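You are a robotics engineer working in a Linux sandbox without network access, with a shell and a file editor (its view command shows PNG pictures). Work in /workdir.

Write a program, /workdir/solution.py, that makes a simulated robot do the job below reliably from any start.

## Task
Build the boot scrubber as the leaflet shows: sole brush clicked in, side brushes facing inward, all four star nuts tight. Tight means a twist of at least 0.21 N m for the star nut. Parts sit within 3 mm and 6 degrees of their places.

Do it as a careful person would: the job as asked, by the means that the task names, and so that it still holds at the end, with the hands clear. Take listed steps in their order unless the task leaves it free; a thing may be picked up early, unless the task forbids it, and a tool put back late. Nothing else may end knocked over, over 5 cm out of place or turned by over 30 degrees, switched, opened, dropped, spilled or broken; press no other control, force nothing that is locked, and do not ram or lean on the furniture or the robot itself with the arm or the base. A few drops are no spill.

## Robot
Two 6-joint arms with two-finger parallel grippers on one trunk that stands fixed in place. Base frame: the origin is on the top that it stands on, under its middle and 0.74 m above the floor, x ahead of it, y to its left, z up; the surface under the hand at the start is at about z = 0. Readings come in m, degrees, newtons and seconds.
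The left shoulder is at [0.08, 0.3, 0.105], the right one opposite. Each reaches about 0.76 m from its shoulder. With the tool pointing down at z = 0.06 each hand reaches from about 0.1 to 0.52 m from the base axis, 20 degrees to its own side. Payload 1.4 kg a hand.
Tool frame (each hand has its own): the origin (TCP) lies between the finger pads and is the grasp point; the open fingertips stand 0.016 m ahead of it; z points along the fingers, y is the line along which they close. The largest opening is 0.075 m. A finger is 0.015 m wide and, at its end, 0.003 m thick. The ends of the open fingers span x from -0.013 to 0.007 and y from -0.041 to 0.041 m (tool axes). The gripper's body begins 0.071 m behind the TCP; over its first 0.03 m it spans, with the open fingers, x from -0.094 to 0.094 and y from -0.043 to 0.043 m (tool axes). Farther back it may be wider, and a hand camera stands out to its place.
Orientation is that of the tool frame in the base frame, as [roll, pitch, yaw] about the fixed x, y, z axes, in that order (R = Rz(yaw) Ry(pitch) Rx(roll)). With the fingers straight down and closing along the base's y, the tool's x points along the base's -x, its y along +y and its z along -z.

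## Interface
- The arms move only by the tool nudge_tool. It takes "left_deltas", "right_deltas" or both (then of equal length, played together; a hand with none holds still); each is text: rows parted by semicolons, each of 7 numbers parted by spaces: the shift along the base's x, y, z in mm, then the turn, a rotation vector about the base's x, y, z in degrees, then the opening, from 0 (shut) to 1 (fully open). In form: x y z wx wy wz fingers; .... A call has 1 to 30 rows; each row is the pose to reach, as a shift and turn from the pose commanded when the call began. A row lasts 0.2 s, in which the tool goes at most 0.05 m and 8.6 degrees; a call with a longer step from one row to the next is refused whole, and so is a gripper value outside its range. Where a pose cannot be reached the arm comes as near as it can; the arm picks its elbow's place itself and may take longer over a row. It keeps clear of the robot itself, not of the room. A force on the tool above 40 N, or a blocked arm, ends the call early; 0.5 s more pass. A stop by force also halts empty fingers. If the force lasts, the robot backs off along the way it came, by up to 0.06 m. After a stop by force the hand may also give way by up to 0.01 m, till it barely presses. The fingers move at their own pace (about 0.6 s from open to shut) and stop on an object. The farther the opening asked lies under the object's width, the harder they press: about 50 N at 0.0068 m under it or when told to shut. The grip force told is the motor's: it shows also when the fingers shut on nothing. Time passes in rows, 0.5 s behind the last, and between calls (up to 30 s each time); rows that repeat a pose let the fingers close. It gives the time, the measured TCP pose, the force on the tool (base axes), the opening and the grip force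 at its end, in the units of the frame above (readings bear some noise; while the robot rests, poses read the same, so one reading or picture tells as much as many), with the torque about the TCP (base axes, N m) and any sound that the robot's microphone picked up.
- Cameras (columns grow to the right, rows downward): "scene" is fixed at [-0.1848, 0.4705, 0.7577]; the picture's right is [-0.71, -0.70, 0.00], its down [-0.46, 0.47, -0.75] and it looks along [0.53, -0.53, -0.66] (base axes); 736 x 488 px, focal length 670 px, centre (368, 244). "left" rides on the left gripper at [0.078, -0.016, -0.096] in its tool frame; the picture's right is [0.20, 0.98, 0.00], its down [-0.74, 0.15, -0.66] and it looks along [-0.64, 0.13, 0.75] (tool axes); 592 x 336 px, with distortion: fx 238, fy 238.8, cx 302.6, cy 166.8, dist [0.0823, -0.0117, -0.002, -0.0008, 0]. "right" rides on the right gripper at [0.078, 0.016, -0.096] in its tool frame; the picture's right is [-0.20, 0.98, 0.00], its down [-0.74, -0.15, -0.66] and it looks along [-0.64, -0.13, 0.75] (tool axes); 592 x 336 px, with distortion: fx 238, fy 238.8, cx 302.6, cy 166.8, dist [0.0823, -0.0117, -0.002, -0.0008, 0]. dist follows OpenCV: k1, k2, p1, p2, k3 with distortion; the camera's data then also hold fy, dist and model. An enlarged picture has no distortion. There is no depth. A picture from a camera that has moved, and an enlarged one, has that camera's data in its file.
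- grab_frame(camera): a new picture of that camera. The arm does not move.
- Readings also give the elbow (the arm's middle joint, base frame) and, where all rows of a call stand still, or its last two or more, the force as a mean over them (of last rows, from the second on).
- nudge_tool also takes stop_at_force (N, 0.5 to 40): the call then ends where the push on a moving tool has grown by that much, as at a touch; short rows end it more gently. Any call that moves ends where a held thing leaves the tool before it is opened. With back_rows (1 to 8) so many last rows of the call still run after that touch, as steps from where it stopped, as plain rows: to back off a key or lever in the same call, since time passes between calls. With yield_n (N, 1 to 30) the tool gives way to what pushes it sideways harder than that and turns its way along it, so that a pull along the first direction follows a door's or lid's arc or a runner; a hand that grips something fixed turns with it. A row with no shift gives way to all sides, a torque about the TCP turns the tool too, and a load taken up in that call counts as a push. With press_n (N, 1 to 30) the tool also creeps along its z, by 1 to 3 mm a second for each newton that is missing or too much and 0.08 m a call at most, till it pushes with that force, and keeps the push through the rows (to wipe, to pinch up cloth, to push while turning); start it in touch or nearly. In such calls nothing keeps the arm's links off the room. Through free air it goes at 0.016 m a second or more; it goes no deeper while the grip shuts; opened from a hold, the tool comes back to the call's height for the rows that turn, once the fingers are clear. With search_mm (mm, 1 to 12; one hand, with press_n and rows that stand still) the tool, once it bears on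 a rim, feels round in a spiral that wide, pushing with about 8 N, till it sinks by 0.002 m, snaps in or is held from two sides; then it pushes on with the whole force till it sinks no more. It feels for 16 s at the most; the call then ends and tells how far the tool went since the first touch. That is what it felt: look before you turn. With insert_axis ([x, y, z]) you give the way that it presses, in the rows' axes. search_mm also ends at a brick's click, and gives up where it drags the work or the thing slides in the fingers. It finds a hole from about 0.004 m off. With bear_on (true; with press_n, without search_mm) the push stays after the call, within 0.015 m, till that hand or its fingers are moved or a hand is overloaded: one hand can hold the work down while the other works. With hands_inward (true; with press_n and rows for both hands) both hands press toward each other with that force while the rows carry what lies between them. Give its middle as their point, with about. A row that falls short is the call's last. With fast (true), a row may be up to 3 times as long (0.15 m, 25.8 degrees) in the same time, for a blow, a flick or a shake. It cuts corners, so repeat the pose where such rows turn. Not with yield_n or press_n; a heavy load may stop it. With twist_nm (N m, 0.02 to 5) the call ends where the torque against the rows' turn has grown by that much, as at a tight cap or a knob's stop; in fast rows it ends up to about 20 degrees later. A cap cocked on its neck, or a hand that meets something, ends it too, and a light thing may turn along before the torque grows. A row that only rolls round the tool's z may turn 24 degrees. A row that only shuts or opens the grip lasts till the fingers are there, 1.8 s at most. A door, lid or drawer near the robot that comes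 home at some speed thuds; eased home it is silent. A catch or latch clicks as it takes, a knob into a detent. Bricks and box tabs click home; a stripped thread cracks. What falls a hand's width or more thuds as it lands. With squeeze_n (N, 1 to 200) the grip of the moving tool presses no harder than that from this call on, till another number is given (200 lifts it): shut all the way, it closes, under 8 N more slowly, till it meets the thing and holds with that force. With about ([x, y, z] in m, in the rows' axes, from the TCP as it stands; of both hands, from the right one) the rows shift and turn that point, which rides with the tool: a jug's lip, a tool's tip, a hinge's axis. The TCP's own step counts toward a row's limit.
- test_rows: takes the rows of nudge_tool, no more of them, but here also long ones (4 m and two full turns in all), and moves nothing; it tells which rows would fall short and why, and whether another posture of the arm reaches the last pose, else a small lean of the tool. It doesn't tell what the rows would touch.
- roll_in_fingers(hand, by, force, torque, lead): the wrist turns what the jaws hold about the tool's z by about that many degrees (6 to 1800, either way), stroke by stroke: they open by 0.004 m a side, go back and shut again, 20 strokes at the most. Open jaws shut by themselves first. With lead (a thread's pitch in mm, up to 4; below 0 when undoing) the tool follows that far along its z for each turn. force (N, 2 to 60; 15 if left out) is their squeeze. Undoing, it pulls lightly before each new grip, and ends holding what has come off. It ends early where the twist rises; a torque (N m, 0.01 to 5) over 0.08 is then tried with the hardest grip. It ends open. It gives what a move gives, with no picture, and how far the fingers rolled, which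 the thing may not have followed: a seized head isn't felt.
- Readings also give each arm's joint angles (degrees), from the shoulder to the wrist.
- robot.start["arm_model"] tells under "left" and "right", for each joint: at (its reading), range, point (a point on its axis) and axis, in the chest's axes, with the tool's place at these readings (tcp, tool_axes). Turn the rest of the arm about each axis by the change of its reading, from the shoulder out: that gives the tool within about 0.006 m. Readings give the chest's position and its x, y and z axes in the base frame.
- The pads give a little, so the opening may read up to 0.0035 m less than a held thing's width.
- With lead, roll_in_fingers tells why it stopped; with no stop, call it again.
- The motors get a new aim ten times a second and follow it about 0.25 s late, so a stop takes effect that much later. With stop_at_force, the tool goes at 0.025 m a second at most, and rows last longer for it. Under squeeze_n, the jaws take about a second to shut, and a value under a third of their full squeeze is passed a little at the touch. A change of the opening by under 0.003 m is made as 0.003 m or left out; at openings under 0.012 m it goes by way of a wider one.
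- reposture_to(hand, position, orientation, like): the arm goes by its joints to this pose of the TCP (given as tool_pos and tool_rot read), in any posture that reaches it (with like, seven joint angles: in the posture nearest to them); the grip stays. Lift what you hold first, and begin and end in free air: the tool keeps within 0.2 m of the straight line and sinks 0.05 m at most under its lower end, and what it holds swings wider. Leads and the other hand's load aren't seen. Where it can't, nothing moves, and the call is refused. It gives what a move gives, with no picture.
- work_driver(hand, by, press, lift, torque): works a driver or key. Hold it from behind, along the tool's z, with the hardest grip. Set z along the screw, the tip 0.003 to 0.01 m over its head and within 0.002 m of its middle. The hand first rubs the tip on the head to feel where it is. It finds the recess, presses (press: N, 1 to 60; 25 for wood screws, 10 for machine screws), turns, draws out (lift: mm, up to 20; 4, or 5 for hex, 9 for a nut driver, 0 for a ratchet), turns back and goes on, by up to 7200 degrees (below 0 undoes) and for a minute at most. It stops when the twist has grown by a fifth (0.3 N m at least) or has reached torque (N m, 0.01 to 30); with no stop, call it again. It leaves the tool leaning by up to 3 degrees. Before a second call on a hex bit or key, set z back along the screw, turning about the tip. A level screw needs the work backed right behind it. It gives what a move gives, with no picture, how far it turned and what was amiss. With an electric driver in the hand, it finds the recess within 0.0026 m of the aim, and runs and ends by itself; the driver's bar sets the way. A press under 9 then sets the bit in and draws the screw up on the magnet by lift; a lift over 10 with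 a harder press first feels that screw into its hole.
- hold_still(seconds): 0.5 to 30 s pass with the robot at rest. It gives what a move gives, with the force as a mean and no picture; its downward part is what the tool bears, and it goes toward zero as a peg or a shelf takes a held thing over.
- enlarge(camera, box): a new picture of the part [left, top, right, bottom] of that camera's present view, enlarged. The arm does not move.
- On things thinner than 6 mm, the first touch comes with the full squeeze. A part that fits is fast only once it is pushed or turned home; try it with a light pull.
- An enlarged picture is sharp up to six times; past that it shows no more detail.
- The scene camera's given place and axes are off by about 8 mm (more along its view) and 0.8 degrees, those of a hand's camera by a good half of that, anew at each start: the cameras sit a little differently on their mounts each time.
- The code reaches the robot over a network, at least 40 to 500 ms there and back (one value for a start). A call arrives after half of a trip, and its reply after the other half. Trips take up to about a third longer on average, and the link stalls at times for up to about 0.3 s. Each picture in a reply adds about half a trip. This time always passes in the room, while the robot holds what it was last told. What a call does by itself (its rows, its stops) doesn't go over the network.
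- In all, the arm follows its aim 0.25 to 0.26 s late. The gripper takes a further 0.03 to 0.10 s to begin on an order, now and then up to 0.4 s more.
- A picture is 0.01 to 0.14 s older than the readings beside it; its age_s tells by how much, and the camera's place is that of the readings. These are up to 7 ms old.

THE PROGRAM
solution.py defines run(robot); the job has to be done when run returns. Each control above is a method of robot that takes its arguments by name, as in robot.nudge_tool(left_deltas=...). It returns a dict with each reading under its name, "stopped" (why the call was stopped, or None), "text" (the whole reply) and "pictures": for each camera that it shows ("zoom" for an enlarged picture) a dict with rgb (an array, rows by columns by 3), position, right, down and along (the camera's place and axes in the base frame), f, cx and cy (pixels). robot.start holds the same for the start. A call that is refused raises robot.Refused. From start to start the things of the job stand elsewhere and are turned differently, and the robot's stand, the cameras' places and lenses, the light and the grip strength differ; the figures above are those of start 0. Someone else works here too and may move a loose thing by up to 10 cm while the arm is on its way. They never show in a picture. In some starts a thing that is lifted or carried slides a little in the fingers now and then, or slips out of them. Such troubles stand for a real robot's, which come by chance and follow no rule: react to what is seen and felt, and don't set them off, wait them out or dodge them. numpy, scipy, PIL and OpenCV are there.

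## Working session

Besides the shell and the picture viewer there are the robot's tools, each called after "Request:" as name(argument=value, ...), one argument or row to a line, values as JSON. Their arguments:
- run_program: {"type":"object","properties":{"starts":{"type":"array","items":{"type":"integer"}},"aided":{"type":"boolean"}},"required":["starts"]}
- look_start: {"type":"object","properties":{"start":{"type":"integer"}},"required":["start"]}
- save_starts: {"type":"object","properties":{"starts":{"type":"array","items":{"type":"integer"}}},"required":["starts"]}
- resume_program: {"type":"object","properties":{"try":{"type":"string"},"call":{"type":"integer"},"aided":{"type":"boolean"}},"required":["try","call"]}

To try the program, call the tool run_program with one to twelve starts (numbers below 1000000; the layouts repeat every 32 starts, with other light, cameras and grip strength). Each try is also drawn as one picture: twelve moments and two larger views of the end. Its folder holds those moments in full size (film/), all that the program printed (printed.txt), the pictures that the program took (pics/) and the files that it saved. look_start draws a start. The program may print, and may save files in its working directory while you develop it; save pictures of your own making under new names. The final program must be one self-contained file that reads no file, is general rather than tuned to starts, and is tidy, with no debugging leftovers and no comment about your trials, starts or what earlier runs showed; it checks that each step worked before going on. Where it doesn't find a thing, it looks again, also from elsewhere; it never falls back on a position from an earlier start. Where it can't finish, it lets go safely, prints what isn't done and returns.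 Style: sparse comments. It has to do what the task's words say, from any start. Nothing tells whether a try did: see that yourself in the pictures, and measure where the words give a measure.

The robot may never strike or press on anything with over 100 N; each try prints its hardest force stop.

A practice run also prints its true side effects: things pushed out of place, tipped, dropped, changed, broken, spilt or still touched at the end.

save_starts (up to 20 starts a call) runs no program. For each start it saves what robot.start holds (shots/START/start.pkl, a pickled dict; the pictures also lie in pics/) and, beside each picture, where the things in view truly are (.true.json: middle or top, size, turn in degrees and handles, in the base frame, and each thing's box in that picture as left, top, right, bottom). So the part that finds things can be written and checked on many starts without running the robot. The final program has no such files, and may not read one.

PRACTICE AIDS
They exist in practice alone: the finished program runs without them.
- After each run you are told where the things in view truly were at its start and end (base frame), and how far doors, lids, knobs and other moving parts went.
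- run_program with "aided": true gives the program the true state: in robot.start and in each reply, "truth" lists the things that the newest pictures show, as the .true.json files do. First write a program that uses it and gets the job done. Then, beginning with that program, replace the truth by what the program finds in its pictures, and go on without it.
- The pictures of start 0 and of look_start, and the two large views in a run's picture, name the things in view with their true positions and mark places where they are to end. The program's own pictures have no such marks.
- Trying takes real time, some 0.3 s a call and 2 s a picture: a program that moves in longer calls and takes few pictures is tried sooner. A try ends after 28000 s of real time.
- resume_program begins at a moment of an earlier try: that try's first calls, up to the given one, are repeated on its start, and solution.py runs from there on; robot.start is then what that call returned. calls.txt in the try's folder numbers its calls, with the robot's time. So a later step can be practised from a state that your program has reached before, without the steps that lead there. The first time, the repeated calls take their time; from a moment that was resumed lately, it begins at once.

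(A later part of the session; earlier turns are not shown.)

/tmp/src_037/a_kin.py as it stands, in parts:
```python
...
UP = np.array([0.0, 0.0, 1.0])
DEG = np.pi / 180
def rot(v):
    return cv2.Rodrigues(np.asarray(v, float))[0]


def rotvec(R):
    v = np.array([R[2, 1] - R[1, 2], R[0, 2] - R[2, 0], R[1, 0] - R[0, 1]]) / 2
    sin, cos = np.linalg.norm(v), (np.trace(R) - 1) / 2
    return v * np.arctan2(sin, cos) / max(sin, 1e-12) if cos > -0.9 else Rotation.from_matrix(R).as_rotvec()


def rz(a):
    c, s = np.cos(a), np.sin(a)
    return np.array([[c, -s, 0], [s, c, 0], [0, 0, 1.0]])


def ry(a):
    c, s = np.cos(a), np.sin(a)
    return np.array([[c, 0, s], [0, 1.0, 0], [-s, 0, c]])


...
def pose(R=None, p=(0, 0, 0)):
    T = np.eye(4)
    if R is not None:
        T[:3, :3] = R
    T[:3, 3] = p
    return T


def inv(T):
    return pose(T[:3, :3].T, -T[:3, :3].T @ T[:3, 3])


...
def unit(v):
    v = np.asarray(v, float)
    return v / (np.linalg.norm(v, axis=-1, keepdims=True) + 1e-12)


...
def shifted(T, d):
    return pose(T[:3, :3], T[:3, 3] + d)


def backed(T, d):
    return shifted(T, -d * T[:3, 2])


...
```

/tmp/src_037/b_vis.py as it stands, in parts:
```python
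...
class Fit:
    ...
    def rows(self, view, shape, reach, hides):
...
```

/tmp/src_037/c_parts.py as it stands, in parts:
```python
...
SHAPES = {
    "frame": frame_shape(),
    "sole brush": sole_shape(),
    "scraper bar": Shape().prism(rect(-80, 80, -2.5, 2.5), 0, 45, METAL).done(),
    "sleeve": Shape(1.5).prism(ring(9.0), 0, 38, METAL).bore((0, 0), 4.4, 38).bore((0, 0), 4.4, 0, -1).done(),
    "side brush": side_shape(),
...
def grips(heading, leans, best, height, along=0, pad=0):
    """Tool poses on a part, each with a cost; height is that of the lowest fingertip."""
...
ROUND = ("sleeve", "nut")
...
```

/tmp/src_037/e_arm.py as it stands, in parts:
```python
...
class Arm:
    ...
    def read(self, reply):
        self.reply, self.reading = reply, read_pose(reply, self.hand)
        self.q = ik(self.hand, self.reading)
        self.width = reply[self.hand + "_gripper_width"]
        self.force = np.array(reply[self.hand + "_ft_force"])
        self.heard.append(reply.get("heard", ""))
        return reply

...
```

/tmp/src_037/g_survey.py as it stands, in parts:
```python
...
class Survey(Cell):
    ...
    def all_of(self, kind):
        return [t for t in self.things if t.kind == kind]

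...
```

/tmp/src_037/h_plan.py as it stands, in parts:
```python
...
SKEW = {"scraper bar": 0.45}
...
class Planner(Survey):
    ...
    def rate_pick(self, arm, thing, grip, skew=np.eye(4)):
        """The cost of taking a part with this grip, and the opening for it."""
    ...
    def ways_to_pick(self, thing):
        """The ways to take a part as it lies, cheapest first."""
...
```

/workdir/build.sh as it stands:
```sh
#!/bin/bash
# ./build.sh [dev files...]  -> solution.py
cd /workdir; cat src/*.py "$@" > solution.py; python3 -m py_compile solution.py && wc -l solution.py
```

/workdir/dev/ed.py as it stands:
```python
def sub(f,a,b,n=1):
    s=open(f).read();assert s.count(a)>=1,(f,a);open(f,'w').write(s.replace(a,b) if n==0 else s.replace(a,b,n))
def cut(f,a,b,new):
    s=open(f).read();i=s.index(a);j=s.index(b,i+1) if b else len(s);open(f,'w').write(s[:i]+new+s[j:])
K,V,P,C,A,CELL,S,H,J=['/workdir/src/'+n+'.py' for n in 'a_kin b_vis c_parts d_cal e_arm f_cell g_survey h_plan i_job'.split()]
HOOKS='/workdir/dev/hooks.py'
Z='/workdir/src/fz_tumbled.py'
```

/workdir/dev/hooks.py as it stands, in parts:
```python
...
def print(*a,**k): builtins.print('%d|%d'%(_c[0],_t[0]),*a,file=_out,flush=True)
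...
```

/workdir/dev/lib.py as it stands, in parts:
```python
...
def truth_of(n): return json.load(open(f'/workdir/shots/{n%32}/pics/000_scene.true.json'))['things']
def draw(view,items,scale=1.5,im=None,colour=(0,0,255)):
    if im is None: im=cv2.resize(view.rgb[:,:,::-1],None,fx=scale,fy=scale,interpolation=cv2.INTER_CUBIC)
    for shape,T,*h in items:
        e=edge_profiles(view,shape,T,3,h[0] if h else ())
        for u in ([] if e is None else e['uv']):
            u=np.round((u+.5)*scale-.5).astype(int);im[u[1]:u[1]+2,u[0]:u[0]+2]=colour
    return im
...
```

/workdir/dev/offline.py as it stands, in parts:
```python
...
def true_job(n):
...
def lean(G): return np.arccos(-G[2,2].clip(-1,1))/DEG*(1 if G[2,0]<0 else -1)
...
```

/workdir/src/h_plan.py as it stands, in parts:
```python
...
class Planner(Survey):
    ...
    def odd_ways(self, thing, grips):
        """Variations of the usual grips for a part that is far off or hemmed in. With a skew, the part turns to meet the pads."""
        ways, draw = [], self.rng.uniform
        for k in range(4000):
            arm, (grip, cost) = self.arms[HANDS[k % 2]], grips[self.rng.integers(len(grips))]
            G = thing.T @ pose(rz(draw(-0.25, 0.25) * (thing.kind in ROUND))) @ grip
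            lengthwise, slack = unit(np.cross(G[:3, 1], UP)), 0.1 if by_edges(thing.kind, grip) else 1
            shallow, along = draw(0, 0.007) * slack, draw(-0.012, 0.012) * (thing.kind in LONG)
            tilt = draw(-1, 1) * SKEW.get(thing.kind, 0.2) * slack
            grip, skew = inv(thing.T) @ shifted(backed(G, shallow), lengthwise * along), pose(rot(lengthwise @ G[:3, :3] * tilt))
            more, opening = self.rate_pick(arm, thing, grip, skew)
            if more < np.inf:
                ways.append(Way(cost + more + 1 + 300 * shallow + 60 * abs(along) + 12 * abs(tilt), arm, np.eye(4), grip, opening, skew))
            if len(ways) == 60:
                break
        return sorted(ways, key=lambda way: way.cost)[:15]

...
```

```bash
cd /workdir && python3 - <<'E'
import json,glob,numpy as np
# zoomed hand pictures late in the try: where their middle meets the table
for f in sorted(glob.glob('runs/038_start231/pics/*_zoom.json'),key=lambda s:int(s.split('/')[-1].split('_')[0]))[-130:]:
    d=json.load(open(f)); p=np.array(d['position'])
    if p[2]>0.5: continue
    w,h=d.get('width',592),d.get('height',336)
    r=np.array(d['along'])+np.array(d['right'])*(w/2-d['cx'])/d['f']+np.array(d['down'])*(h/2-d['cy'])/d['f']
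    print(f.split('/')[-1][:-10],np.round((p+r*(0.01-p[2])/r[2])[:2]*1000).astype(int).tolist(),end='; ')
E
```

```text
843 [661, -245]; 846 [666, -247]; 849 [688, -244]; 882 [668, -252]; 885 [676, -249]; 888 [652, -244]; 921 [669, -250]; 924 [685, -242]; 927 [659, -241]; 959 [653, -250]; 962 [659, -199]; 965 [667, -256]; 997 [669, -249]; 1000 [683, -245]; 1003 [650, -236]; 1036 [671, -245]; 1039 [696, -237]; 1042 [654, -245]; 1073 [691, -249]; 1076 [662, -221]; 1079 [650, -242]; 1111 [666, -249]; 1114 [674, -247]; 1117 [643, -232]; 1148 [673, -246]; 1151 [665, -245]; 1154 [668, -245]; 1188 [663, -244]; 1191 [683, -242]; 1194 [693, -233]; 1225 [657, -246]; 1228 [680, -246]; 1231 [688, -245]; 
```

```bash
cd /workdir && grep -n "^def grips" -A22 src/*.py | cut -d- -f3- ; grep -n "^GRIPS" -A10 src/*.py | cut -d- -f3-; grep -n "^LIKES" -A3 src/*.py | cut -d- -f3-; grep -n "def hand_balls" -A26 src/e_arm.py;  grep -n "def joints" -A14 src/d_cal.py; grep -n "def tool" -A10 src/d_cal.py; sed -n 1,30p src/d_cal.py
```

```text
src/c_parts.py:166:def grips(heading, leans, best, height, along=0, pad=0):
    """Tool poses on a part, each with a cost; height is that of the lowest fingertip."""
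    out = []
    for lean in np.radians(leans):
        z = height + 14.5 * np.cos(lean) + max(7 * np.sin(lean), -7 * np.sin(lean))
        at = rz(heading * DEG) @ [-along - pad * np.sin(lean), 0, z] / 1000
        out.append((pose(tool_down(heading * DEG, lean), at), abs(lean / DEG - best) / 25))
    return out


def turns(n):
    return [pose(rz(2 * np.pi * k / n)) for k in range(n)]


GRIPS = {
    "sole brush": grips(90, range(-20, 41, 10), 10, 3, 21),
    "scraper bar": grips(0, range(-20, 46, 10), 15, 17, 21),
    "sleeve": grips(0, range(-20, 51, 10), 20, 14),
    "side brush": sum((grips(a, range(-30, 41, 10), 10, 11) for a in (90, -90)), []),
    "nut": grips(0, (-20, -10, 0, 5, 10, 15, 20, 25, 30, 35, 40, 45), 10, 4, 1.5, 10),
}
ALIKE = {"sole brush": turns(2), "scraper bar": turns(2), "sleeve": turns(18), "side brush": turns(1), "nut": turns(14)}
FLIPS = {kind: pose(rx(np.pi), UP * SHAPES[kind].high[2]) for kind in ("scraper bar", "sleeve", "side brush")}
src/c_parts.py:180:GRIPS = {
    "sole brush": grips(90, range(-20, 41, 10), 10, 3, 21),
    "scraper bar": grips(0, range(-20, 46, 10), 15, 17, 21),
    "sleeve": grips(0, range(-20, 51, 10), 20, 14),
    "side brush": sum((grips(a, range(-30, 41, 10), 10, 11) for a in (90, -90)), []),
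    "nut": grips(0, (-20, -10, 0, 5, 10, 15, 20, 25, 30, 35, 40, 45), 10, 4, 1.5, 10),
}
ALIKE = {"sole brush": turns(2), "scraper bar": turns(2), "sleeve": turns(18), "side brush": turns(1), "nut": turns(14)}
FLIPS = {kind: pose(rx(np.pi), UP * SHAPES[kind].high[2]) for kind in ("scraper bar", "sleeve", "side brush")}
LIKES = {kind: same + [S @ FLIPS[kind] for S in same if kind in FLIPS] for kind, same in ALIKE.items()}
ROUND = ("sleeve", "nut")
src/c_parts.py:189:LIKES = {kind: same + [S @ FLIPS[kind] for S in same if kind in FLIPS] for kind, same in ALIKE.items()}
ROUND = ("sleeve", "nut")
LONG = ("sole brush", "scraper bar", "side brush")
WEIGHT = {"sole brush": 1.7, "scraper bar": 2.8, "sleeve": 0.3, "side brush": 1.8, "nut": 0.2}
179:    def hand_balls(self, opening):
180-        finger = FINGER_BALLS + [0, opening / 2, 0, 0]
181-        return np.vstack([finger, finger * [1, -1, 1, 1], PALM_BALLS * [1, -self.side, 1, 1]])
182-
183-    def balls(self, q, opening=None, held=True):
184-        """Balls that cover what the arm holds, its hand and (the last nine) its links."""
185-        T, points, _ = self.cal.chain(self.hand, q)
186-        load = [placed(T @ self.in_hand, BALLS[self.held.kind])] if held and self.held else []
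187-        u = np.linspace(0, 1, 6)[:, None]
188-        links = np.vstack([points[3] + (points[2] - points[3]) * u, points[2] + (points[1] - points[2]) * u[1:4]])
189-        return np.vstack([*load, placed(T, self.hand_balls(self.width if opening is None else opening)), np.c_[links, [0.045] * 9]])
190-
191-    def shapes(self, q, width):
192-        """The arm's solids with their poses."""
193-        T, points, _ = self.cal.chain(self.hand, q)
194-        out = [(PALM, T)] + [(FINGERS[s], T @ pose(None, [0, s * width / 2, 0])) for s in (-1, 1)]
195-        for a, b in (points[1:3], points[2:4]):
196-            out.append((LIMB, pose(rz(np.arctan2(*(b - a)[1::-1])) @ ry(np.arccos(unit(b - a)[2])), a)))
197-        return out
93:    def joints(self, hand, T):
94-        """The readings at which the tool truly is at T."""
95-        q = ik(hand, inv(self.base(hand)) @ T)
96-        return 2 * q - self.true_joints(hand, q)
97-
98-    def eye(self, hand):
99-        return self.mount[hand] @ twist(self.errors(hand)[9:15])
100-
101-    def camera(self, name, q=None):
102-        """A camera's pose, how it moves with the parameters, and its unexplained spread (twists in the room)."""
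103-        J, k = np.zeros((6, len(self.x))), self.SLOT[name]
104-        if name == "scene":
105-            C = self.scene @ twist(self.x[3:9])
106-            J[:, 3:9] = adjoint(C)
107-            return C, J, np.zeros((6, 6))
90:    def tool(self, hand, q):
91-        return self.base(hand) @ fk(hand, self.true_joints(hand, q))
92-
93-    def joints(self, hand, T):
94-        """The readings at which the tool truly is at T."""
95-        q = ik(hand, inv(self.base(hand)) @ T)
96-        return 2 * q - self.true_joints(hand, q)
97-
98-    def eye(self, hand):
99-        return self.mount[hand] @ twist(self.errors(hand)[9:15])
100-


# ---------------------------------------------------------------- calibration

PLAY = np.radians([-0.13, -0.04, 0, -0.03, -0.07, -0.07])
SLOP = np.radians([0.06, 0.04, 0.04, 0.07, 0.07, 0.07])


def adjoint(T):
    R, (x, y, z) = T[:3, :3], T[:3, 3]
    return np.block([[R, np.array([[0, -z, y], [z, 0, -x], [-y, x, 0]]) @ R], [np.zeros((3, 3)), R]])


def levers(q):
    fore = FORE * np.cos(q[1] + q[2] - np.pi / 2 - FORE_TILT)
    return np.array([0.264 * np.sin(q[1]) + 0.75 * fore, fore])


class Calibration:
    """The errors of the cameras and arms, from sightings of landmarks.

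    Each arm has joint offsets (6), a base shift (3), a camera mount error (6), sag (2) and a base tilt (2).
    Each landmark has a place (x, y, yaw), known by its index in x; the frame's is 0.
    """

    SLOT = {"scene": 3, "left": 9, "right": 28}

    def __init__(self, start):
        self.scene = View(start["pictures"]["scene"], 1).T
        self.mount = {h: inv(read_pose(start, h)) @ View(start["pictures"][h], 1).T for h in HANDS}
```

```bash
cd /workdir && grep -h -A7 "PLAN nut \[ 67" runs/*_start{135,199,167,71,103,39}/out.txt 2>/dev/null | cut -c1-190 | head -90
```

```text
651|1605 PLAN nut [ 670.02 -256.13    8.73] tilt 0 seat 2 right cost 9.4 lean 45 skew 11 open 40 cpu 1.5
653|1615   grip right at [ 622.65 -288.94   68.02] err [-2.3  -0.23  3.84] dq [-0.08 -1.2   1.44 -0.67  0.18 -0.34] F [-1.9 -0.1  0.3] M [0.01, 0.02, -0.01] w 40.0
655|1615  thing nut sup 0.72 132 x [ 1.87  0.52  0.55  0.01 -0.09  2.23]
656|1617   grip right at [ 622.75 -288.84   68.02] err [-2.2  -0.13  3.84] dq [-0.06 -1.18  1.4  -0.66  0.17 -0.33] F [-1.7 -0.4 -0.1] M [0.0, 0.01, -0.01] w 40.0
659|1627   settle right at [ 633.77 -279.16   48.53] err [-1.18  1.69 -5.78] dq [ 0.21  0.1   0.97 -0.77 -0.23  0.21] F [-2.9 -0.3 -0.4] M [0.0, -0.02, 0.02] w 40.0
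660|1627  thing nut sup 0.70 136 x [-0.64 -0.85  0.05  0.02  0.03 -0.05]
661|1632   glide right at [ 661.59 -263.13   31.12] err [ 1.49 -1.33  8.01] dq [-0.13 -0.65 -0.25  0.13  0.09 -0.2 ] F [-3.5 -0.4 -0.3] M [-0.04, -0.04, -0.02] w 40.0
664|1636   trim right at [ 660.47 -261.55   21.92] err [ 0.36  0.25 -1.18] dq [ 0.02  0.33 -0.41  0.19 -0.02  0.2 ] F [-2.4 -0.1  0.8] M [0.0, 0.0, 0.0] w 40.0
--
662|1643 PLAN nut [ 673.44 -246.74    8.48] tilt 0 seat 1 None cpu 1.6
662|1643 DETOUR nut right cost 10.0 lean 45 skew 10 open 40 [378.02 174.75   0.  ] cpu 4.2
664|1657   grip right at [ 622.   -276.01   65.83] err [-5.67  1.29  2.42] dq [ 0.03 -1.67  2.41 -0.76  0.31 -0.51] F [-3.  -0.4 -0.2] M [0.01, 0.03, 0.06] w 40.0
666|1657  thing nut sup 0.63 134 x [ 5.04  2.59  1.13 -0.   -0.42  3.07]
666|1657 TROUBLE the nut lies otherwise than it seemed
667|1658   grip right at [ 622.1  -275.91   65.93] err [-5.57  1.4   2.52] dq [ 0.04 -1.65  2.35 -0.73  0.31 -0.5 ] F [-2.7  0.5  0.1] M [0.03, -0.01, 0.0] w 40.0
668|1660   grip right at [ 624.82 -276.59   65.67] err [-2.86  0.72  2.26] dq [-0.   -1.29  1.96 -1.12  0.3  -0.51] F [-3.4  0.8 -0.2] M [-0.02, 0.01, -0.02] w 54.0
669|1660  frame scene sup 0.56 1349 x [ 0.39 -0.32  0.03 -0.01 -0.01 -0.06] sd [0.13 0.18 0.4 ] 
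--
669|1660 PLAN nut [ 677.1  -242.47    9.62] tilt 0 seat 1 None cpu 1.6
669|1660 TROUBLE the nut can't be gripped where it lies
670|1660  frame scene sup 0.55 1348 x [ 0.03 -0.    0.03 -0.01 -0.    0.02] sd [0.12 0.17 0.37] 
670|1660 STEP survey_again (array([ 0.68, -0.24,  0.01]),)
690|1697 cover cpu 0.6
699|1715 cover cpu 0.6
699|1715 SEATED []
699|1715 ADOPT nut 1 0.72(673,-248,@0) 0.38(337,-40,@0) 0.34(683,-248,@0) 0.34(668,-232,@0) 0.33(335,-57,@0) 0.32(343,6,@0)
--
708|1732 PLAN nut [ 674.12 -245.75    9.67] tilt 0 seat 1 None cpu 1.8
708|1732 TROUBLE the nut can't be gripped where it lies
709|1732  frame scene sup 0.56 1348 x [ 0.   -0.    0.02 -0.01 -0.    0.  ] sd [0.12 0.17 0.35] 
709|1732 STEP survey_again (array([ 0.67, -0.25,  0.01]),)
728|1775 cover cpu 0.7
737|1794 cover cpu 0.6
737|1794 SEATED []
737|1794 ADOPT nut 1 0.73(672,-246,@0) 0.34(675,-233,@0) 0.31(335,-62,@0) 0.30(685,-243,@0) 0.22(444,696,@0) 0.19(470,696,@0)
--
746|1813 PLAN nut [ 673.45 -246.28    9.71] tilt 0 seat 1 right cost 11.8 lean -35 skew 8 open 54 cpu 1.7
748|1823   grip right at [ 647.5  -278.91   73.62] err [-0.16  0.73  3.09] dq [ 0.2  -0.06 -0.88  0.77 -0.71 -0.7 ] F [-2.6  0.2 -0.3] M [0.0, -0.01, -0.02] w 54.0
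750|1823  thing nut sup 0.59 119 x [-2.18  0.03  0.59  0.42  0.04 -0.59]
751|1825   grip right at [ 647.61 -279.01   73.63] err [-0.06  0.63  3.09] dq [ 0.21 -0.2  -0.59  0.52 -0.75 -0.65] F [-1.5  0.7 -0.5] M [-0.06, -0.02, -0.02] w 54.0
753|1832   settle right at [ 651.29 -273.71   58.74] err [ 0.09  0.02 -0.21] dq [ 0.02 -0.22  0.5  -0.44 -0.06  0.12] F [-5.1  1.  -0.9] M [0.03, -0.03, -0.01] w 54.0
754|1832  thing nut sup 0.63 118 x [ 0.66  2.12  0.62  0.21  0.13 -0.27]
755|1836   glide right at [ 668.5  -252.07   32.22] err [ 1.01 -0.97  9.18] dq [-0.09 -0.85 -0.14  0.19  0.02 -0.08] F [-0.2  0.8  0.4] M [0.04, 0.02, 0.01] w 54.0
757|1838   trim right at [ 668.49 -251.87   23.91] err [ 1.   -0.78  0.88] dq [-0.04 -0.16  0.22 -0.43 -0.09  0.11] F [-0.2 -1.7  0.5] M [0.03, -0.05, -0.03] w 54.0
--
630|1541 PLAN nut [ 672.28 -252.51    9.17] tilt 0 seat 2 right cost 9.8 lean 45 skew 11 open 40 cpu 0.8
632|1549   grip right at [ 618.1  -279.84   71.15] err [-2.61 -2.92  5.08] dq [-0.37 -0.86  0.31  0.58  0.48 -1.15] F [-3.   0.3 -1.1] M [0.0, 0.0, 0.0] w 40.8
634|1549  thing nut sup 0.75 132 x [1.75 0.2  1.03 0.   0.01 2.72]
635|1551   grip right at [ 618.2  -279.74   71.15] err [-2.51 -2.82  5.08] dq [-0.36 -0.84  0.27  0.59  0.47 -1.14] F [-3.2  0.1 -0.7] M [-0.01, -0.02, 0.0] w 40.8
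638|1561   settle right at [ 633.65 -271.72   59.73] err [ 1.84 -0.67  3.05] dq [-0.02  0.17 -0.93  0.57 -0.13 -0.06] F [-2.   1.  -0.4] M [0.04, -0.03, -0.03] w 40.8
639|1561  thing nut sup 0.73 135 x [-0.43  0.38 -0.01  0.13  0.04  0.14]
640|1565   glide right at [ 658.55 -254.82   30.85] err [-1.33  0.96  5.46] dq [ 0.07 -0.96  0.72 -0.14  0.09 -0.04] F [ 0.3 -0.2 -0.1] M [0.04, 0.03, 0.02] w 40.8
641|1566   grip right at [ 658.65 -254.82   30.94] err [-1.22  0.96  5.54] dq [ 0.04 -0.91  0.6  -0.06  0.21 -0.07] F [-2.3  0.9  1. ] M [-0.02, -0.02, 0.02] w 0.0
--
1183|2732 PLAN nut [ 672.62 -255.05   10.58] tilt 0 seat 2 right cost 10.3 lean 40 skew 10 open 40 cpu 1.6
1185|2740   grip right at [ 632.23 -276.27   73.01] err [-0.19 -2.1   9.21] dq [ 0.04 -1.23  0.32  0.05 -0.61 -1.08] F [-0.7  0.5  0.2] M [0.0, 0.02, -0.01] w 39.9
1187|2740  thing nut sup 0.75 137 x [-1.03 -1.47 -0.75 -0.05  0.36 -0.4 ]
1188|2742   grip right at [ 632.13 -276.47   72.81] err [-0.29 -2.3   9.01] dq [ 0.01 -1.25  0.41 -0.   -0.6  -1.1 ] F [-0.4  0.8  0.3] M [-0.03, 0.01, 0.0] w 39.9
1191|2752   settle right at [ 640.11 -271.9    49.04] err [-0.82 -0.43 -2.71] dq [-0.08  0.15  0.22 -0.06  0.13 -0.05] F [-2.1  0.  -1.4] M [-0.02, -0.01, 0.0] w 39.9
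1192|2752  thing nut sup 0.74 139 x [-0.07 -0.05 -0.32 -0.05  0.19  0.44]
1193|2756   glide right at [ 666.1  -258.19   20.8 ] err [-1.25  0.06  3.28] dq [ 0.02 -0.5   0.19  0.35 -0.02 -0.18] F [-3.   0.1  0.1] M [-0.06, 0.0, 0.0] w 39.9
1194|2757   grip right at [ 666.2  -258.08   20.99] err [-1.15  0.16  3.48] dq [ 0.01 -0.48  0.12  0.38  0.02 -0.1 ] F [-1.1  0.2  0. ] M [0.0, 0.02, 0.03] w 30.1
```

```bash
cd /workdir && cat > dev/r231.py <<'E'
import sys; N=sys.argv[1:]; sys.argv=['x']
exec(open('/workdir/dev/offline.py').read())
from collections import Counter
job=true_job(7); arm=job.arms['right']
nut=max(job.all_of('nut'),key=lambda t:t.T[0,3]); print(nut.T[:3,3], [ (t.kind,np.round(t.T[:3,3],3)) for t in job.things if t.kind in('leaflet','wall','board')], SHAPES['leaflet'].low,SHAPES['leaflet'].high)
job.things=[t for t in job.things if t is nut or t.kind in('leaflet','wall','board','stand')]
k=job.cal.SLOT['right']; job.cal.x[k+3]=float(N[0])*DEG
rng=np.random.default_rng(0); T0=nut.T.copy()
for far in (0,0.015,0.03):
    nut.T=shifted(T0,[far,0,0]); rows=[]; t0=time.process_time()
    for i in range(40000):
        lean_,yaw,tilt,sh=rng.uniform(-60,65),rng.uniform(-180,180),rng.uniform(-.5,.5),rng.uniform(0,.007)
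        g=grips(yaw,[lean_],10,4,1.5,10)[0][0]; G=pose(None,nut.T[:3,3])@g
        L=unit(np.cross(G[:3,1],UP)); grip=inv(nut.T)@backed(G,sh); skew=pose(rot(L@G[:3,:3]*tilt))
        c,o=job.rate_pick(arm,nut,grip,skew)
        if c<np.inf: rows.append((lean_,yaw,tilt/DEG,sh*1000,c,o*1000))
    R=np.array(rows).reshape(-1,6); print('far',far,'n',len(R),'%.0fs'%(time.process_time()-t0))
    for s in (5,11.5,17,23,29):
        for sg in (-1,1):
            S=R[(np.abs(R[:,2])<s)&(R[:,0]*sg>0)]
            if len(S): print('  skew<%.0f'%s,len(S),'lean',np.round(np.percentile(S[:,0],[0,50,100])),'yaw',np.round(np.percentile(S[:,1],[0,50,100])),'shallow',np.round(np.percentile(S[:,3],[0,50]),1),'cost',np.round(np.percentile(S[:,4],[0,50]),1))
E
nproc; for o in -4 4; do python3 dev/r231.py $o > /tmp/r231_$o.txt & done; wait; cat /tmp/r231_-4.txt /tmp/r231_4.txt
```

```text
2
[ 0.67 -0.25  0.  ] [('board', array([ 0.5 , -0.14,  0.  ])), ('leaflet', array([ 0.59, -0.  ,  0.  ])), ('wall', array([0.78, 0.  , 0.  ]))] [-0.22  0.    0.  ] [0.22 0.19 0.27]
far 0 n 143 16s
  skew<5 1 lean [-39. -39. -39.] yaw [-119. -119. -119.] shallow [5.8 5.8] cost [7. 7.]
  skew<5 1 lean [50. 50. 50.] yaw [47. 47. 47.] shallow [5.7 5.7] cost [3.7 3.7]
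  skew<12 1 lean [-39. -39. -39.] yaw [-119. -119. -119.] shallow [5.8 5.8] cost [7. 7.]
  skew<12 10 lean [46. 47. 50.] yaw [20. 35. 67.] shallow [1.4 5. ] cost [2.7 3.6]
  skew<17 1 lean [-39. -39. -39.] yaw [-119. -119. -119.] shallow [5.8 5.8] cost [7. 7.]
  skew<17 30 lean [38. 45. 50.] yaw [ 4. 20. 67.] shallow [0.8 3.7] cost [1.4 2.9]
  skew<23 1 lean [-39. -39. -39.] yaw [-119. -119. -119.] shallow [5.8 5.8] cost [7. 7.]
  skew<23 71 lean [31. 42. 50.] yaw [-5. 12. 83.] shallow [0.  3.6] cost [1.4 2.7]
  skew<29 18 lean [-39. -23.  -7.] yaw [-119.  -95.  -78.] shallow [0.4 5.3] cost [1.5 2.4]
  skew<29 125 lean [ 4. 42. 50.] yaw [-75.  10.  89.] shallow [0.  3.6] cost [1.3 2.8]
far 0.015 n 70 13s
  skew<12 1 lean [-35. -35. -35.] yaw [-120. -120. -120.] shallow [5.4 5.4] cost [5.6 5.6]
  skew<12 10 lean [43. 47. 49.] yaw [14. 23. 31.] shallow [1.1 5.1] cost [2.7 3.4]
  skew<17 1 lean [-35. -35. -35.] yaw [-120. -120. -120.] shallow [5.4 5.4] cost [5.6 5.6]
  skew<17 23 lean [40. 46. 49.] yaw [ 5. 19. 31.] shallow [0.1 3.9] cost [1.5 3.2]
  skew<23 1 lean [-35. -35. -35.] yaw [-120. -120. -120.] shallow [5.4 5.4] cost [5.6 5.6]
  skew<23 42 lean [35. 46. 49.] yaw [-3. 17. 75.] shallow [0.  3.8] cost [1.2 2.7]
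  skew<29 1 lean [-35. -35. -35.] yaw [-120. -120. -120.] shallow [5.4 5.4] cost [5.6 5.6]
  skew<29 69 lean [33. 45. 49.] yaw [-9. 12. 87.] shallow [0.  3.9] cost [1.2 2.9]
far 0.03 n 56 12s
  skew<12 4 lean [46. 47. 50.] yaw [16. 23. 28.] shallow [2.2 5. ] cost [3.5 3.7]
  skew<17 15 lean [42. 47. 50.] yaw [ 8. 16. 28.] shallow [0.4 2.7] cost [1.8 3.5]
  skew<23 35 lean [42. 47. 51.] yaw [ 0. 10. 28.] shallow [0.4 3.8] cost [1.7 2.6]
  skew<29 56 lean [38. 47. 51.] yaw [-5.  8. 28.] shallow [0.4 3.8] cost [1.7 2.8]
[ 0.67 -0.25  0.  ] [('board', array([ 0.5 , -0.14,  0.  ])), ('leaflet', array([ 0.59, -0.  ,  0.  ])), ('wall', array([0.78, 0.  , 0.  ]))] [-0.22  0.    0.  ] [0.22 0.19 0.27]
far 0 n 143 15s
  skew<5 1 lean [-39. -39. -39.] yaw [-119. -119. -119.] shallow [5.8 5.8] cost [7. 7.]
  skew<5 1 lean [50. 50. 50.] yaw [47. 47. 47.] shallow [5.7 5.7] cost [3.7 3.7]
  skew<12 1 lean [-39. -39. -39.] yaw [-119. -119. -119.] shallow [5.8 5.8] cost [7. 7.]
  skew<12 10 lean [46. 47. 50.] yaw [20. 35. 67.] shallow [1.4 5. ] cost [2.7 3.6]
  skew<17 1 lean [-39. -39. -39.] yaw [-119. -119. -119.] shallow [5.8 5.8] cost [7. 7.]
  skew<17 30 lean [38. 45. 50.] yaw [ 4. 20. 67.] shallow [0.8 3.7] cost [1.4 2.9]
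  skew<23 1 lean [-39. -39. -39.] yaw [-119. -119. -119.] shallow [5.8 5.8] cost [7. 7.]
  skew<23 71 lean [31. 42. 50.] yaw [-5. 12. 83.] shallow [0.  3.6] cost [1.4 2.7]
  skew<29 18 lean [-39. -23.  -7.] yaw [-119.  -95.  -78.] shallow [0.4 5.3] cost [1.5 2.4]
  skew<29 125 lean [ 4. 42. 50.] yaw [-75.  10.  89.] shallow [0.  3.6] cost [1.3 2.8]
far 0.015 n 70 13s
  skew<12 1 lean [-35. -35. -35.] yaw [-120. -120. -120.] shallow [5.4 5.4] cost [5.6 5.6]
  skew<12 10 lean [43. 47. 49.] yaw [14. 23. 31.] shallow [1.1 5.1] cost [2.7 3.4]
  skew<17 1 lean [-35. -35. -35.] yaw [-120. -120. -120.] shallow [5.4 5.4] cost [5.6 5.6]
  skew<17 23 lean [40. 46. 49.] yaw [ 5. 19. 31.] shallow [0.1 3.9] cost [1.5 3.2]
  skew<23 1 lean [-35. -35. -35.] yaw [-120. -120. -120.] shallow [5.4 5.4] cost [5.6 5.6]
  skew<23 42 lean [35. 46. 49.] yaw [-3. 17. 75.] shallow [0.  3.8] cost [1.2 2.7]
  skew<29 1 lean [-35. -35. -35.] yaw [-120. -120. -120.] shallow [5.4 5.4] cost [5.6 5.6]
  skew<29 69 lean [33. 45. 49.] yaw [-9. 12. 87.] shallow [0.  3.9] cost [1.2 2.9]
far 0.03 n 56 11s
  skew<12 4 lean [46. 47. 50.] yaw [16. 23. 28.] shallow [2.2 5. ] cost [3.5 3.7]
  skew<17 15 lean [42. 47. 50.] yaw [ 8. 16. 28.] shallow [0.4 2.7] cost [1.8 3.5]
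  skew<23 35 lean [42. 47. 51.] yaw [ 0. 10. 28.] shallow [0.4 3.8] cost [1.7 2.6]
  skew<29 56 lean [38. 47. 51.] yaw [-5.  8. 28.] shallow [0.4 3.8] cost [1.7 2.8]
```

```bash
cd /workdir && python3 - <<'E'
exec(open('/workdir/dev/ed.py').read())
sub(H,'''        ways, draw = [], self.rng.uniform
        for k in range(4000):
''','''        ways, draw, small = [], self.rng.uniform, thing.kind in ROUND
        for k in range(9000 if small else 4000):
''')
sub(H,'''            G = thing.T @ pose(rz(draw(-0.25, 0.25) * (thing.kind in ROUND))) @ grip
''','''            G = thing.T @ pose(rz(draw(-0.25, 0.25) * small)) @ grip @ pose(ry(draw(-0.1, 0.1) * small))
''')
sub(H,'''            tilt = draw(-1, 1) * SKEW.get(thing.kind, 0.2) * slack
''','''            tilt = draw(-1, 1) * SKEW.get(thing.kind, 0.2) * slack * max(k / 6000, 1)
''')
sub(H,'''            if len(ways) == 60:
''','''            if len(ways) >= (60 if k < 4000 else 10):
''')
E
./build.sh; cat > dev/r231b.py <<'E'
import sys; sys.argv=['x']
exec(open('/workdir/dev/offline.py').read())
job=true_job(7); arm=job.arms['right']
nut=max(job.all_of('nut'),key=lambda t:t.T[0,3])
job.things=[t for t in job.things if t is nut or t.kind in('leaflet','wall','board','stand')]
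T0=nut.T.copy()
for d in ([0,0,0],[0,.008,0],[.008,.008,0],[.008,.015,0],[-.005,.015,0],[.02,0,0],[0,-.01,0],[0,0,-.002],[0,0.008,-.003]):
    nut.T=shifted(T0,d); t0=time.process_time(); W=job.ways_to_pick(nut)
    print(d,len(W),'%.1fs'%(time.process_time()-t0),[('%.1f'%w.cost,round(lean(nut.T@w.turn@w.grip)),round(np.linalg.norm(rotvec(w.skew[:3,:3]))/DEG)) for w in W[:3]])
E
grep -n "src" dev/lib.py | head -3; echo NEW; python3 dev/r231b.py; mv src /tmp/src_new && cp -r /tmp/src_037 src && ./build.sh >/dev/null && echo OLD && python3 dev/r231b.py; rm -rf src && mv /tmp/src_new src && ./build.sh
```

```text
2659 solution.py
2:for _f in sorted(glob.glob('/workdir/src/*.py')): exec(compile(open(_f).read(),_f,'exec'))
NEW
[0, 0, 0] 5 1.7s [('8.8', 48, 7), ('9.6', 37, 15), ('9.7', 46, 10)]
[0, 0.008, 0] 0 3.4s []
[0.008, 0.008, 0] 0 3.2s []
[0.008, 0.015, 0] 0 3.1s []
[-0.005, 0.015, 0] 0 3.6s []
[0.02, 0, 0] 3 1.5s [('8.1', 49, 10), ('8.3', 50, 11), ('9.3', 45, 17)]
[0, -0.01, 0] 10 1.0s [('6.1', 35, 11), ('6.4', 44, 10), ('6.5', 46, 3)]
[0, 0, -0.002] 2 1.7s [('9.9', 45, 11), ('10.1', 44, 11)]
[0, 0.008, -0.003] 0 3.5s []
OLD
[0, 0, 0] 0 1.7s []
[0, 0.008, 0] 0 1.6s []
[0.008, 0.008, 0] 0 1.5s []
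[0.008, 0.015, 0] 0 1.5s []
[-0.005, 0.015, 0] 0 1.6s []
[0.02, 0, 0] 2 0.7s [('9.0', 45, 11), ('9.6', 45, 10)]
[0, -0.01, 0] 10 0.8s [('6.3', 45, 10), ('6.6', 45, 10), ('7.1', 40, 10)]
[0, 0, -0.002] 1 0.8s [('9.8', 45, 10)]
[0, 0.008, -0.003] 0 1.6s []
2659 solution.py
```

```bash
cd /workdir && awk '$2>325 && $2<480 {printf "%s %s %s | ", $1,$2,substr($4,1,5)}' runs/038_start233/calls.txt; echo; ls runs/038_start233/pics | grep -v json | sort -n | sed -n 62,125p | tr '\n' ' '
```

```text
149 325.6 nudge | 150 328.9 nudge | 151 329.1 grab_ | 152 329.4 grab_ | 153 333.2 nudge | 154 333.3 grab_ | 155 333.6 grab_ | 156 337.5 nudge | 157 340.8 nudge | 158 340.9 grab_ | 159 341.3 grab_ | 160 345.1 nudge | 161 346.6 nudge | 162 348.1 nudge | 163 349.1 nudge | 164 351.2 nudge | 165 351.4 grab_ | 166 359.1 nudge | 167 360.1 nudge | 168 360.3 grab_ | 169 360.6 enlar | 170 361.6 nudge | 171 365.3 nudge | 172 365.5 enlar | 173 369.1 nudge | 174 370.2 nudge | 175 372.8 nudge | 176 373.0 enlar | 177 378.0 nudge | 178 378.2 enlar | 179 378.8 grab_ | 180 380.7 nudge | 181 384.0 nudge | 182 387.3 nudge | 183 387.5 grab_ | 184 387.8 enlar | 185 391.5 nudge | 186 395.0 nudge | 187 398.4 nudge | 188 399.5 nudge | 189 401.6 nudge | 190 401.7 grab_ | 191 408.3 nudge | 192 413.1 nudge | 193 414.3 nudge | 194 414.5 grab_ | 195 414.9 enlar | 196 415.9 nudge | 197 419.6 nudge | 198 422.9 nudge | 199 423.0 enlar | 200 426.6 nudge | 201 427.9 nudge | 202 430.6 nudge | 203 430.8 enlar | 204 434.9 nudge | 205 435.0 enlar | 206 435.6 grab_ | 207 437.5 nudge | 208 440.7 nudge | 209 444.0 nudge | 210 447.3 nudge | 211 447.4 grab_ | 212 447.7 enlar | 213 451.5 nudge | 214 454.8 nudge | 215 454.9 grab_ | 216 455.2 enlar | 217 459.0 nudge | 218 459.1 grab_ | 219 459.6 enlar | 220 463.4 nudge | 221 466.6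 nudge | 222 466.8 grab_ | 223 467.1 enlar | 224 471.0 nudge | 225 474.5 nudge | 226 478.0 nudge | 227 479.1 nudge | 
136_left.png 146_left.png 162_left.png 166_left.png 171_left.png 175_left.png 176_left.png 180_left.png 181_left.png 183_left.png 184_left.png 188_left.png 189_left.png 195_left.png 199_left.png 200_zoom.png 203_zoom.png 207_zoom.png 210_zoom.png 211_left.png 215_left.png 216_zoom.png 223_left.png 227_right.png 228_zoom.png 233_zoom.png 237_zoom.png 239_zoom.png 240_right.png 246_right.png 247_zoom.png 250_right.png 251_zoom.png 253_right.png 254_zoom.png 257_right.png 258_zoom.png 265_right.png 269_left.png 270_zoom.png 276_zoom.png 280_zoom.png 282_zoom.png 283_left.png 287_left.png 288_zoom.png 290_left.png 291_zoom.png 293_left.png 294_zoom.png 300_left.png 305_right.png 306_zoom.png 309_zoom.png 313_zoom.png 315_zoom.png 316_right.png 325_zoom.png 327_right.png 328_zoom.png 330_right.png 331_zoom.png 336_left.png 337_zoom.png 
```

```bash
cd /workdir && sed -n 58,72p src/c_parts.py; grep -n "^PALM_BALLS\|^FINGER_BALLS" -B1 -A6 src/c_parts.py | cut -d- -f2- | head -40; python3 - <<'E'
exec(open('/workdir/dev/lib.py').read())
for t in truth_of(7):
    if t['name']=='leaflet': print(t)
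E
grep -h "leaflet" runs/*_start{135,199,167}/out.txt | cut -c1-220 | head; p=runs/038_start231/pics; q=runs/038_start233/pics; ls $q | grep -v json | sort -n | sed -n 125,150p | tr '\n' ' '; python3 dev/mont.py m231 4 380 $p/881_right.png $p/884_right.png $p/887_right.png $p/920_right.png $q/294_zoom.png $q/300_left.png $q/305_right.png $q/306_zoom.png $q/309_zoom.png $q/313_zoom.png $q/315_zoom.png $q/316_right.png $q/325_zoom.png $q/327_right.png $q/336_left.png $q/337_zoom.png
```

```text
def leaflet_shape(level_edges):
    s = Shape(8).solid([[x, y, z] for x in (-220, 220) for y, z in ((0, 0), (193, 0), (134, 265))], 5)
    face = np.array([[-210, 0, 0], [210, 0, 0], [210, 134, 265], [-210, 134, 265]])
    for a, b, weight in zip(face, np.roll(face, -1, 0), (level_edges, 1) * 2):
        s.edge(a, b, unit([0, -265, 134]), np.zeros(3), 0, METAL, weight)
    return s.done()


SHAPES = {
    "frame": frame_shape(),
    "sole brush": sole_shape(),
    "scraper bar": Shape().prism(rect(-80, 80, -2.5, 2.5), 0, 45, METAL).done(),
    "sleeve": Shape(1.5).prism(ring(9.0), 0, 38, METAL).bore((0, 0), 4.4, 38).bore((0, 0), 4.4, 0, -1).done(),
FINGERS = {side: finger_shape(side) for side in (-1, 1)}
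142:FINGER_BALLS, FINGER_OUTLINE = finger_balls(), finger_outline()
PALM = Shape().prism(rect(-95, 8, -60, 60), -190, -60, DARK, 0, 0, 0).done()
80, 19] for x in (-76, -45, -14) for y in (-36, -12, 12, 36)]
                      + [[x, y, -80, 19] for x in (-60, -30) for y in (-24, 0, 24)]
                      + [[-44, 0, z, r] for z, r in ((-112, 34), (-145, 38), (-175, 42))]
                      + [[x, 15, -121 + x * 0.2, 11] for x in (0, 18, 36, 54)] + [[85, 17.5, -104, 25]]) / 1000
BALLS = {kind: filled(SHAPES[kind].low, SHAPES[kind].high) for kind in ("scraper bar", "sleeve", "side brush", "nut")}
BALLS["sole brush"] = np.vstack([filled(*box) for box in SHAPES["sole brush"].boxes])

{'name': 'leaflet', 'centre': [0.684, 0.0, 0.133], 'size': [0.42, 0.193, 0.265], 'yaw': -90.0, 'tilt': 0, 'foot_top_z': [0.0, 0.265], 'box': [161, 29, 369, 228]}
337_zoom.png 338_zoom.png 340_zoom.png 341_zoom.png 342_zoom.png 343_zoom.png 344_zoom.png 345_zoom.png 346_zoom.png 347_zoom.png 349_left.png 351_left.png 353_left.png 355_left.png 358_right.png 361_right.png 363_right.png 365_right.png 369_left.png 370_zoom.png 372_left.png 373_zoom.png 375_left.png 376_zoom.png 378_left.png 379_zoom.png 
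```

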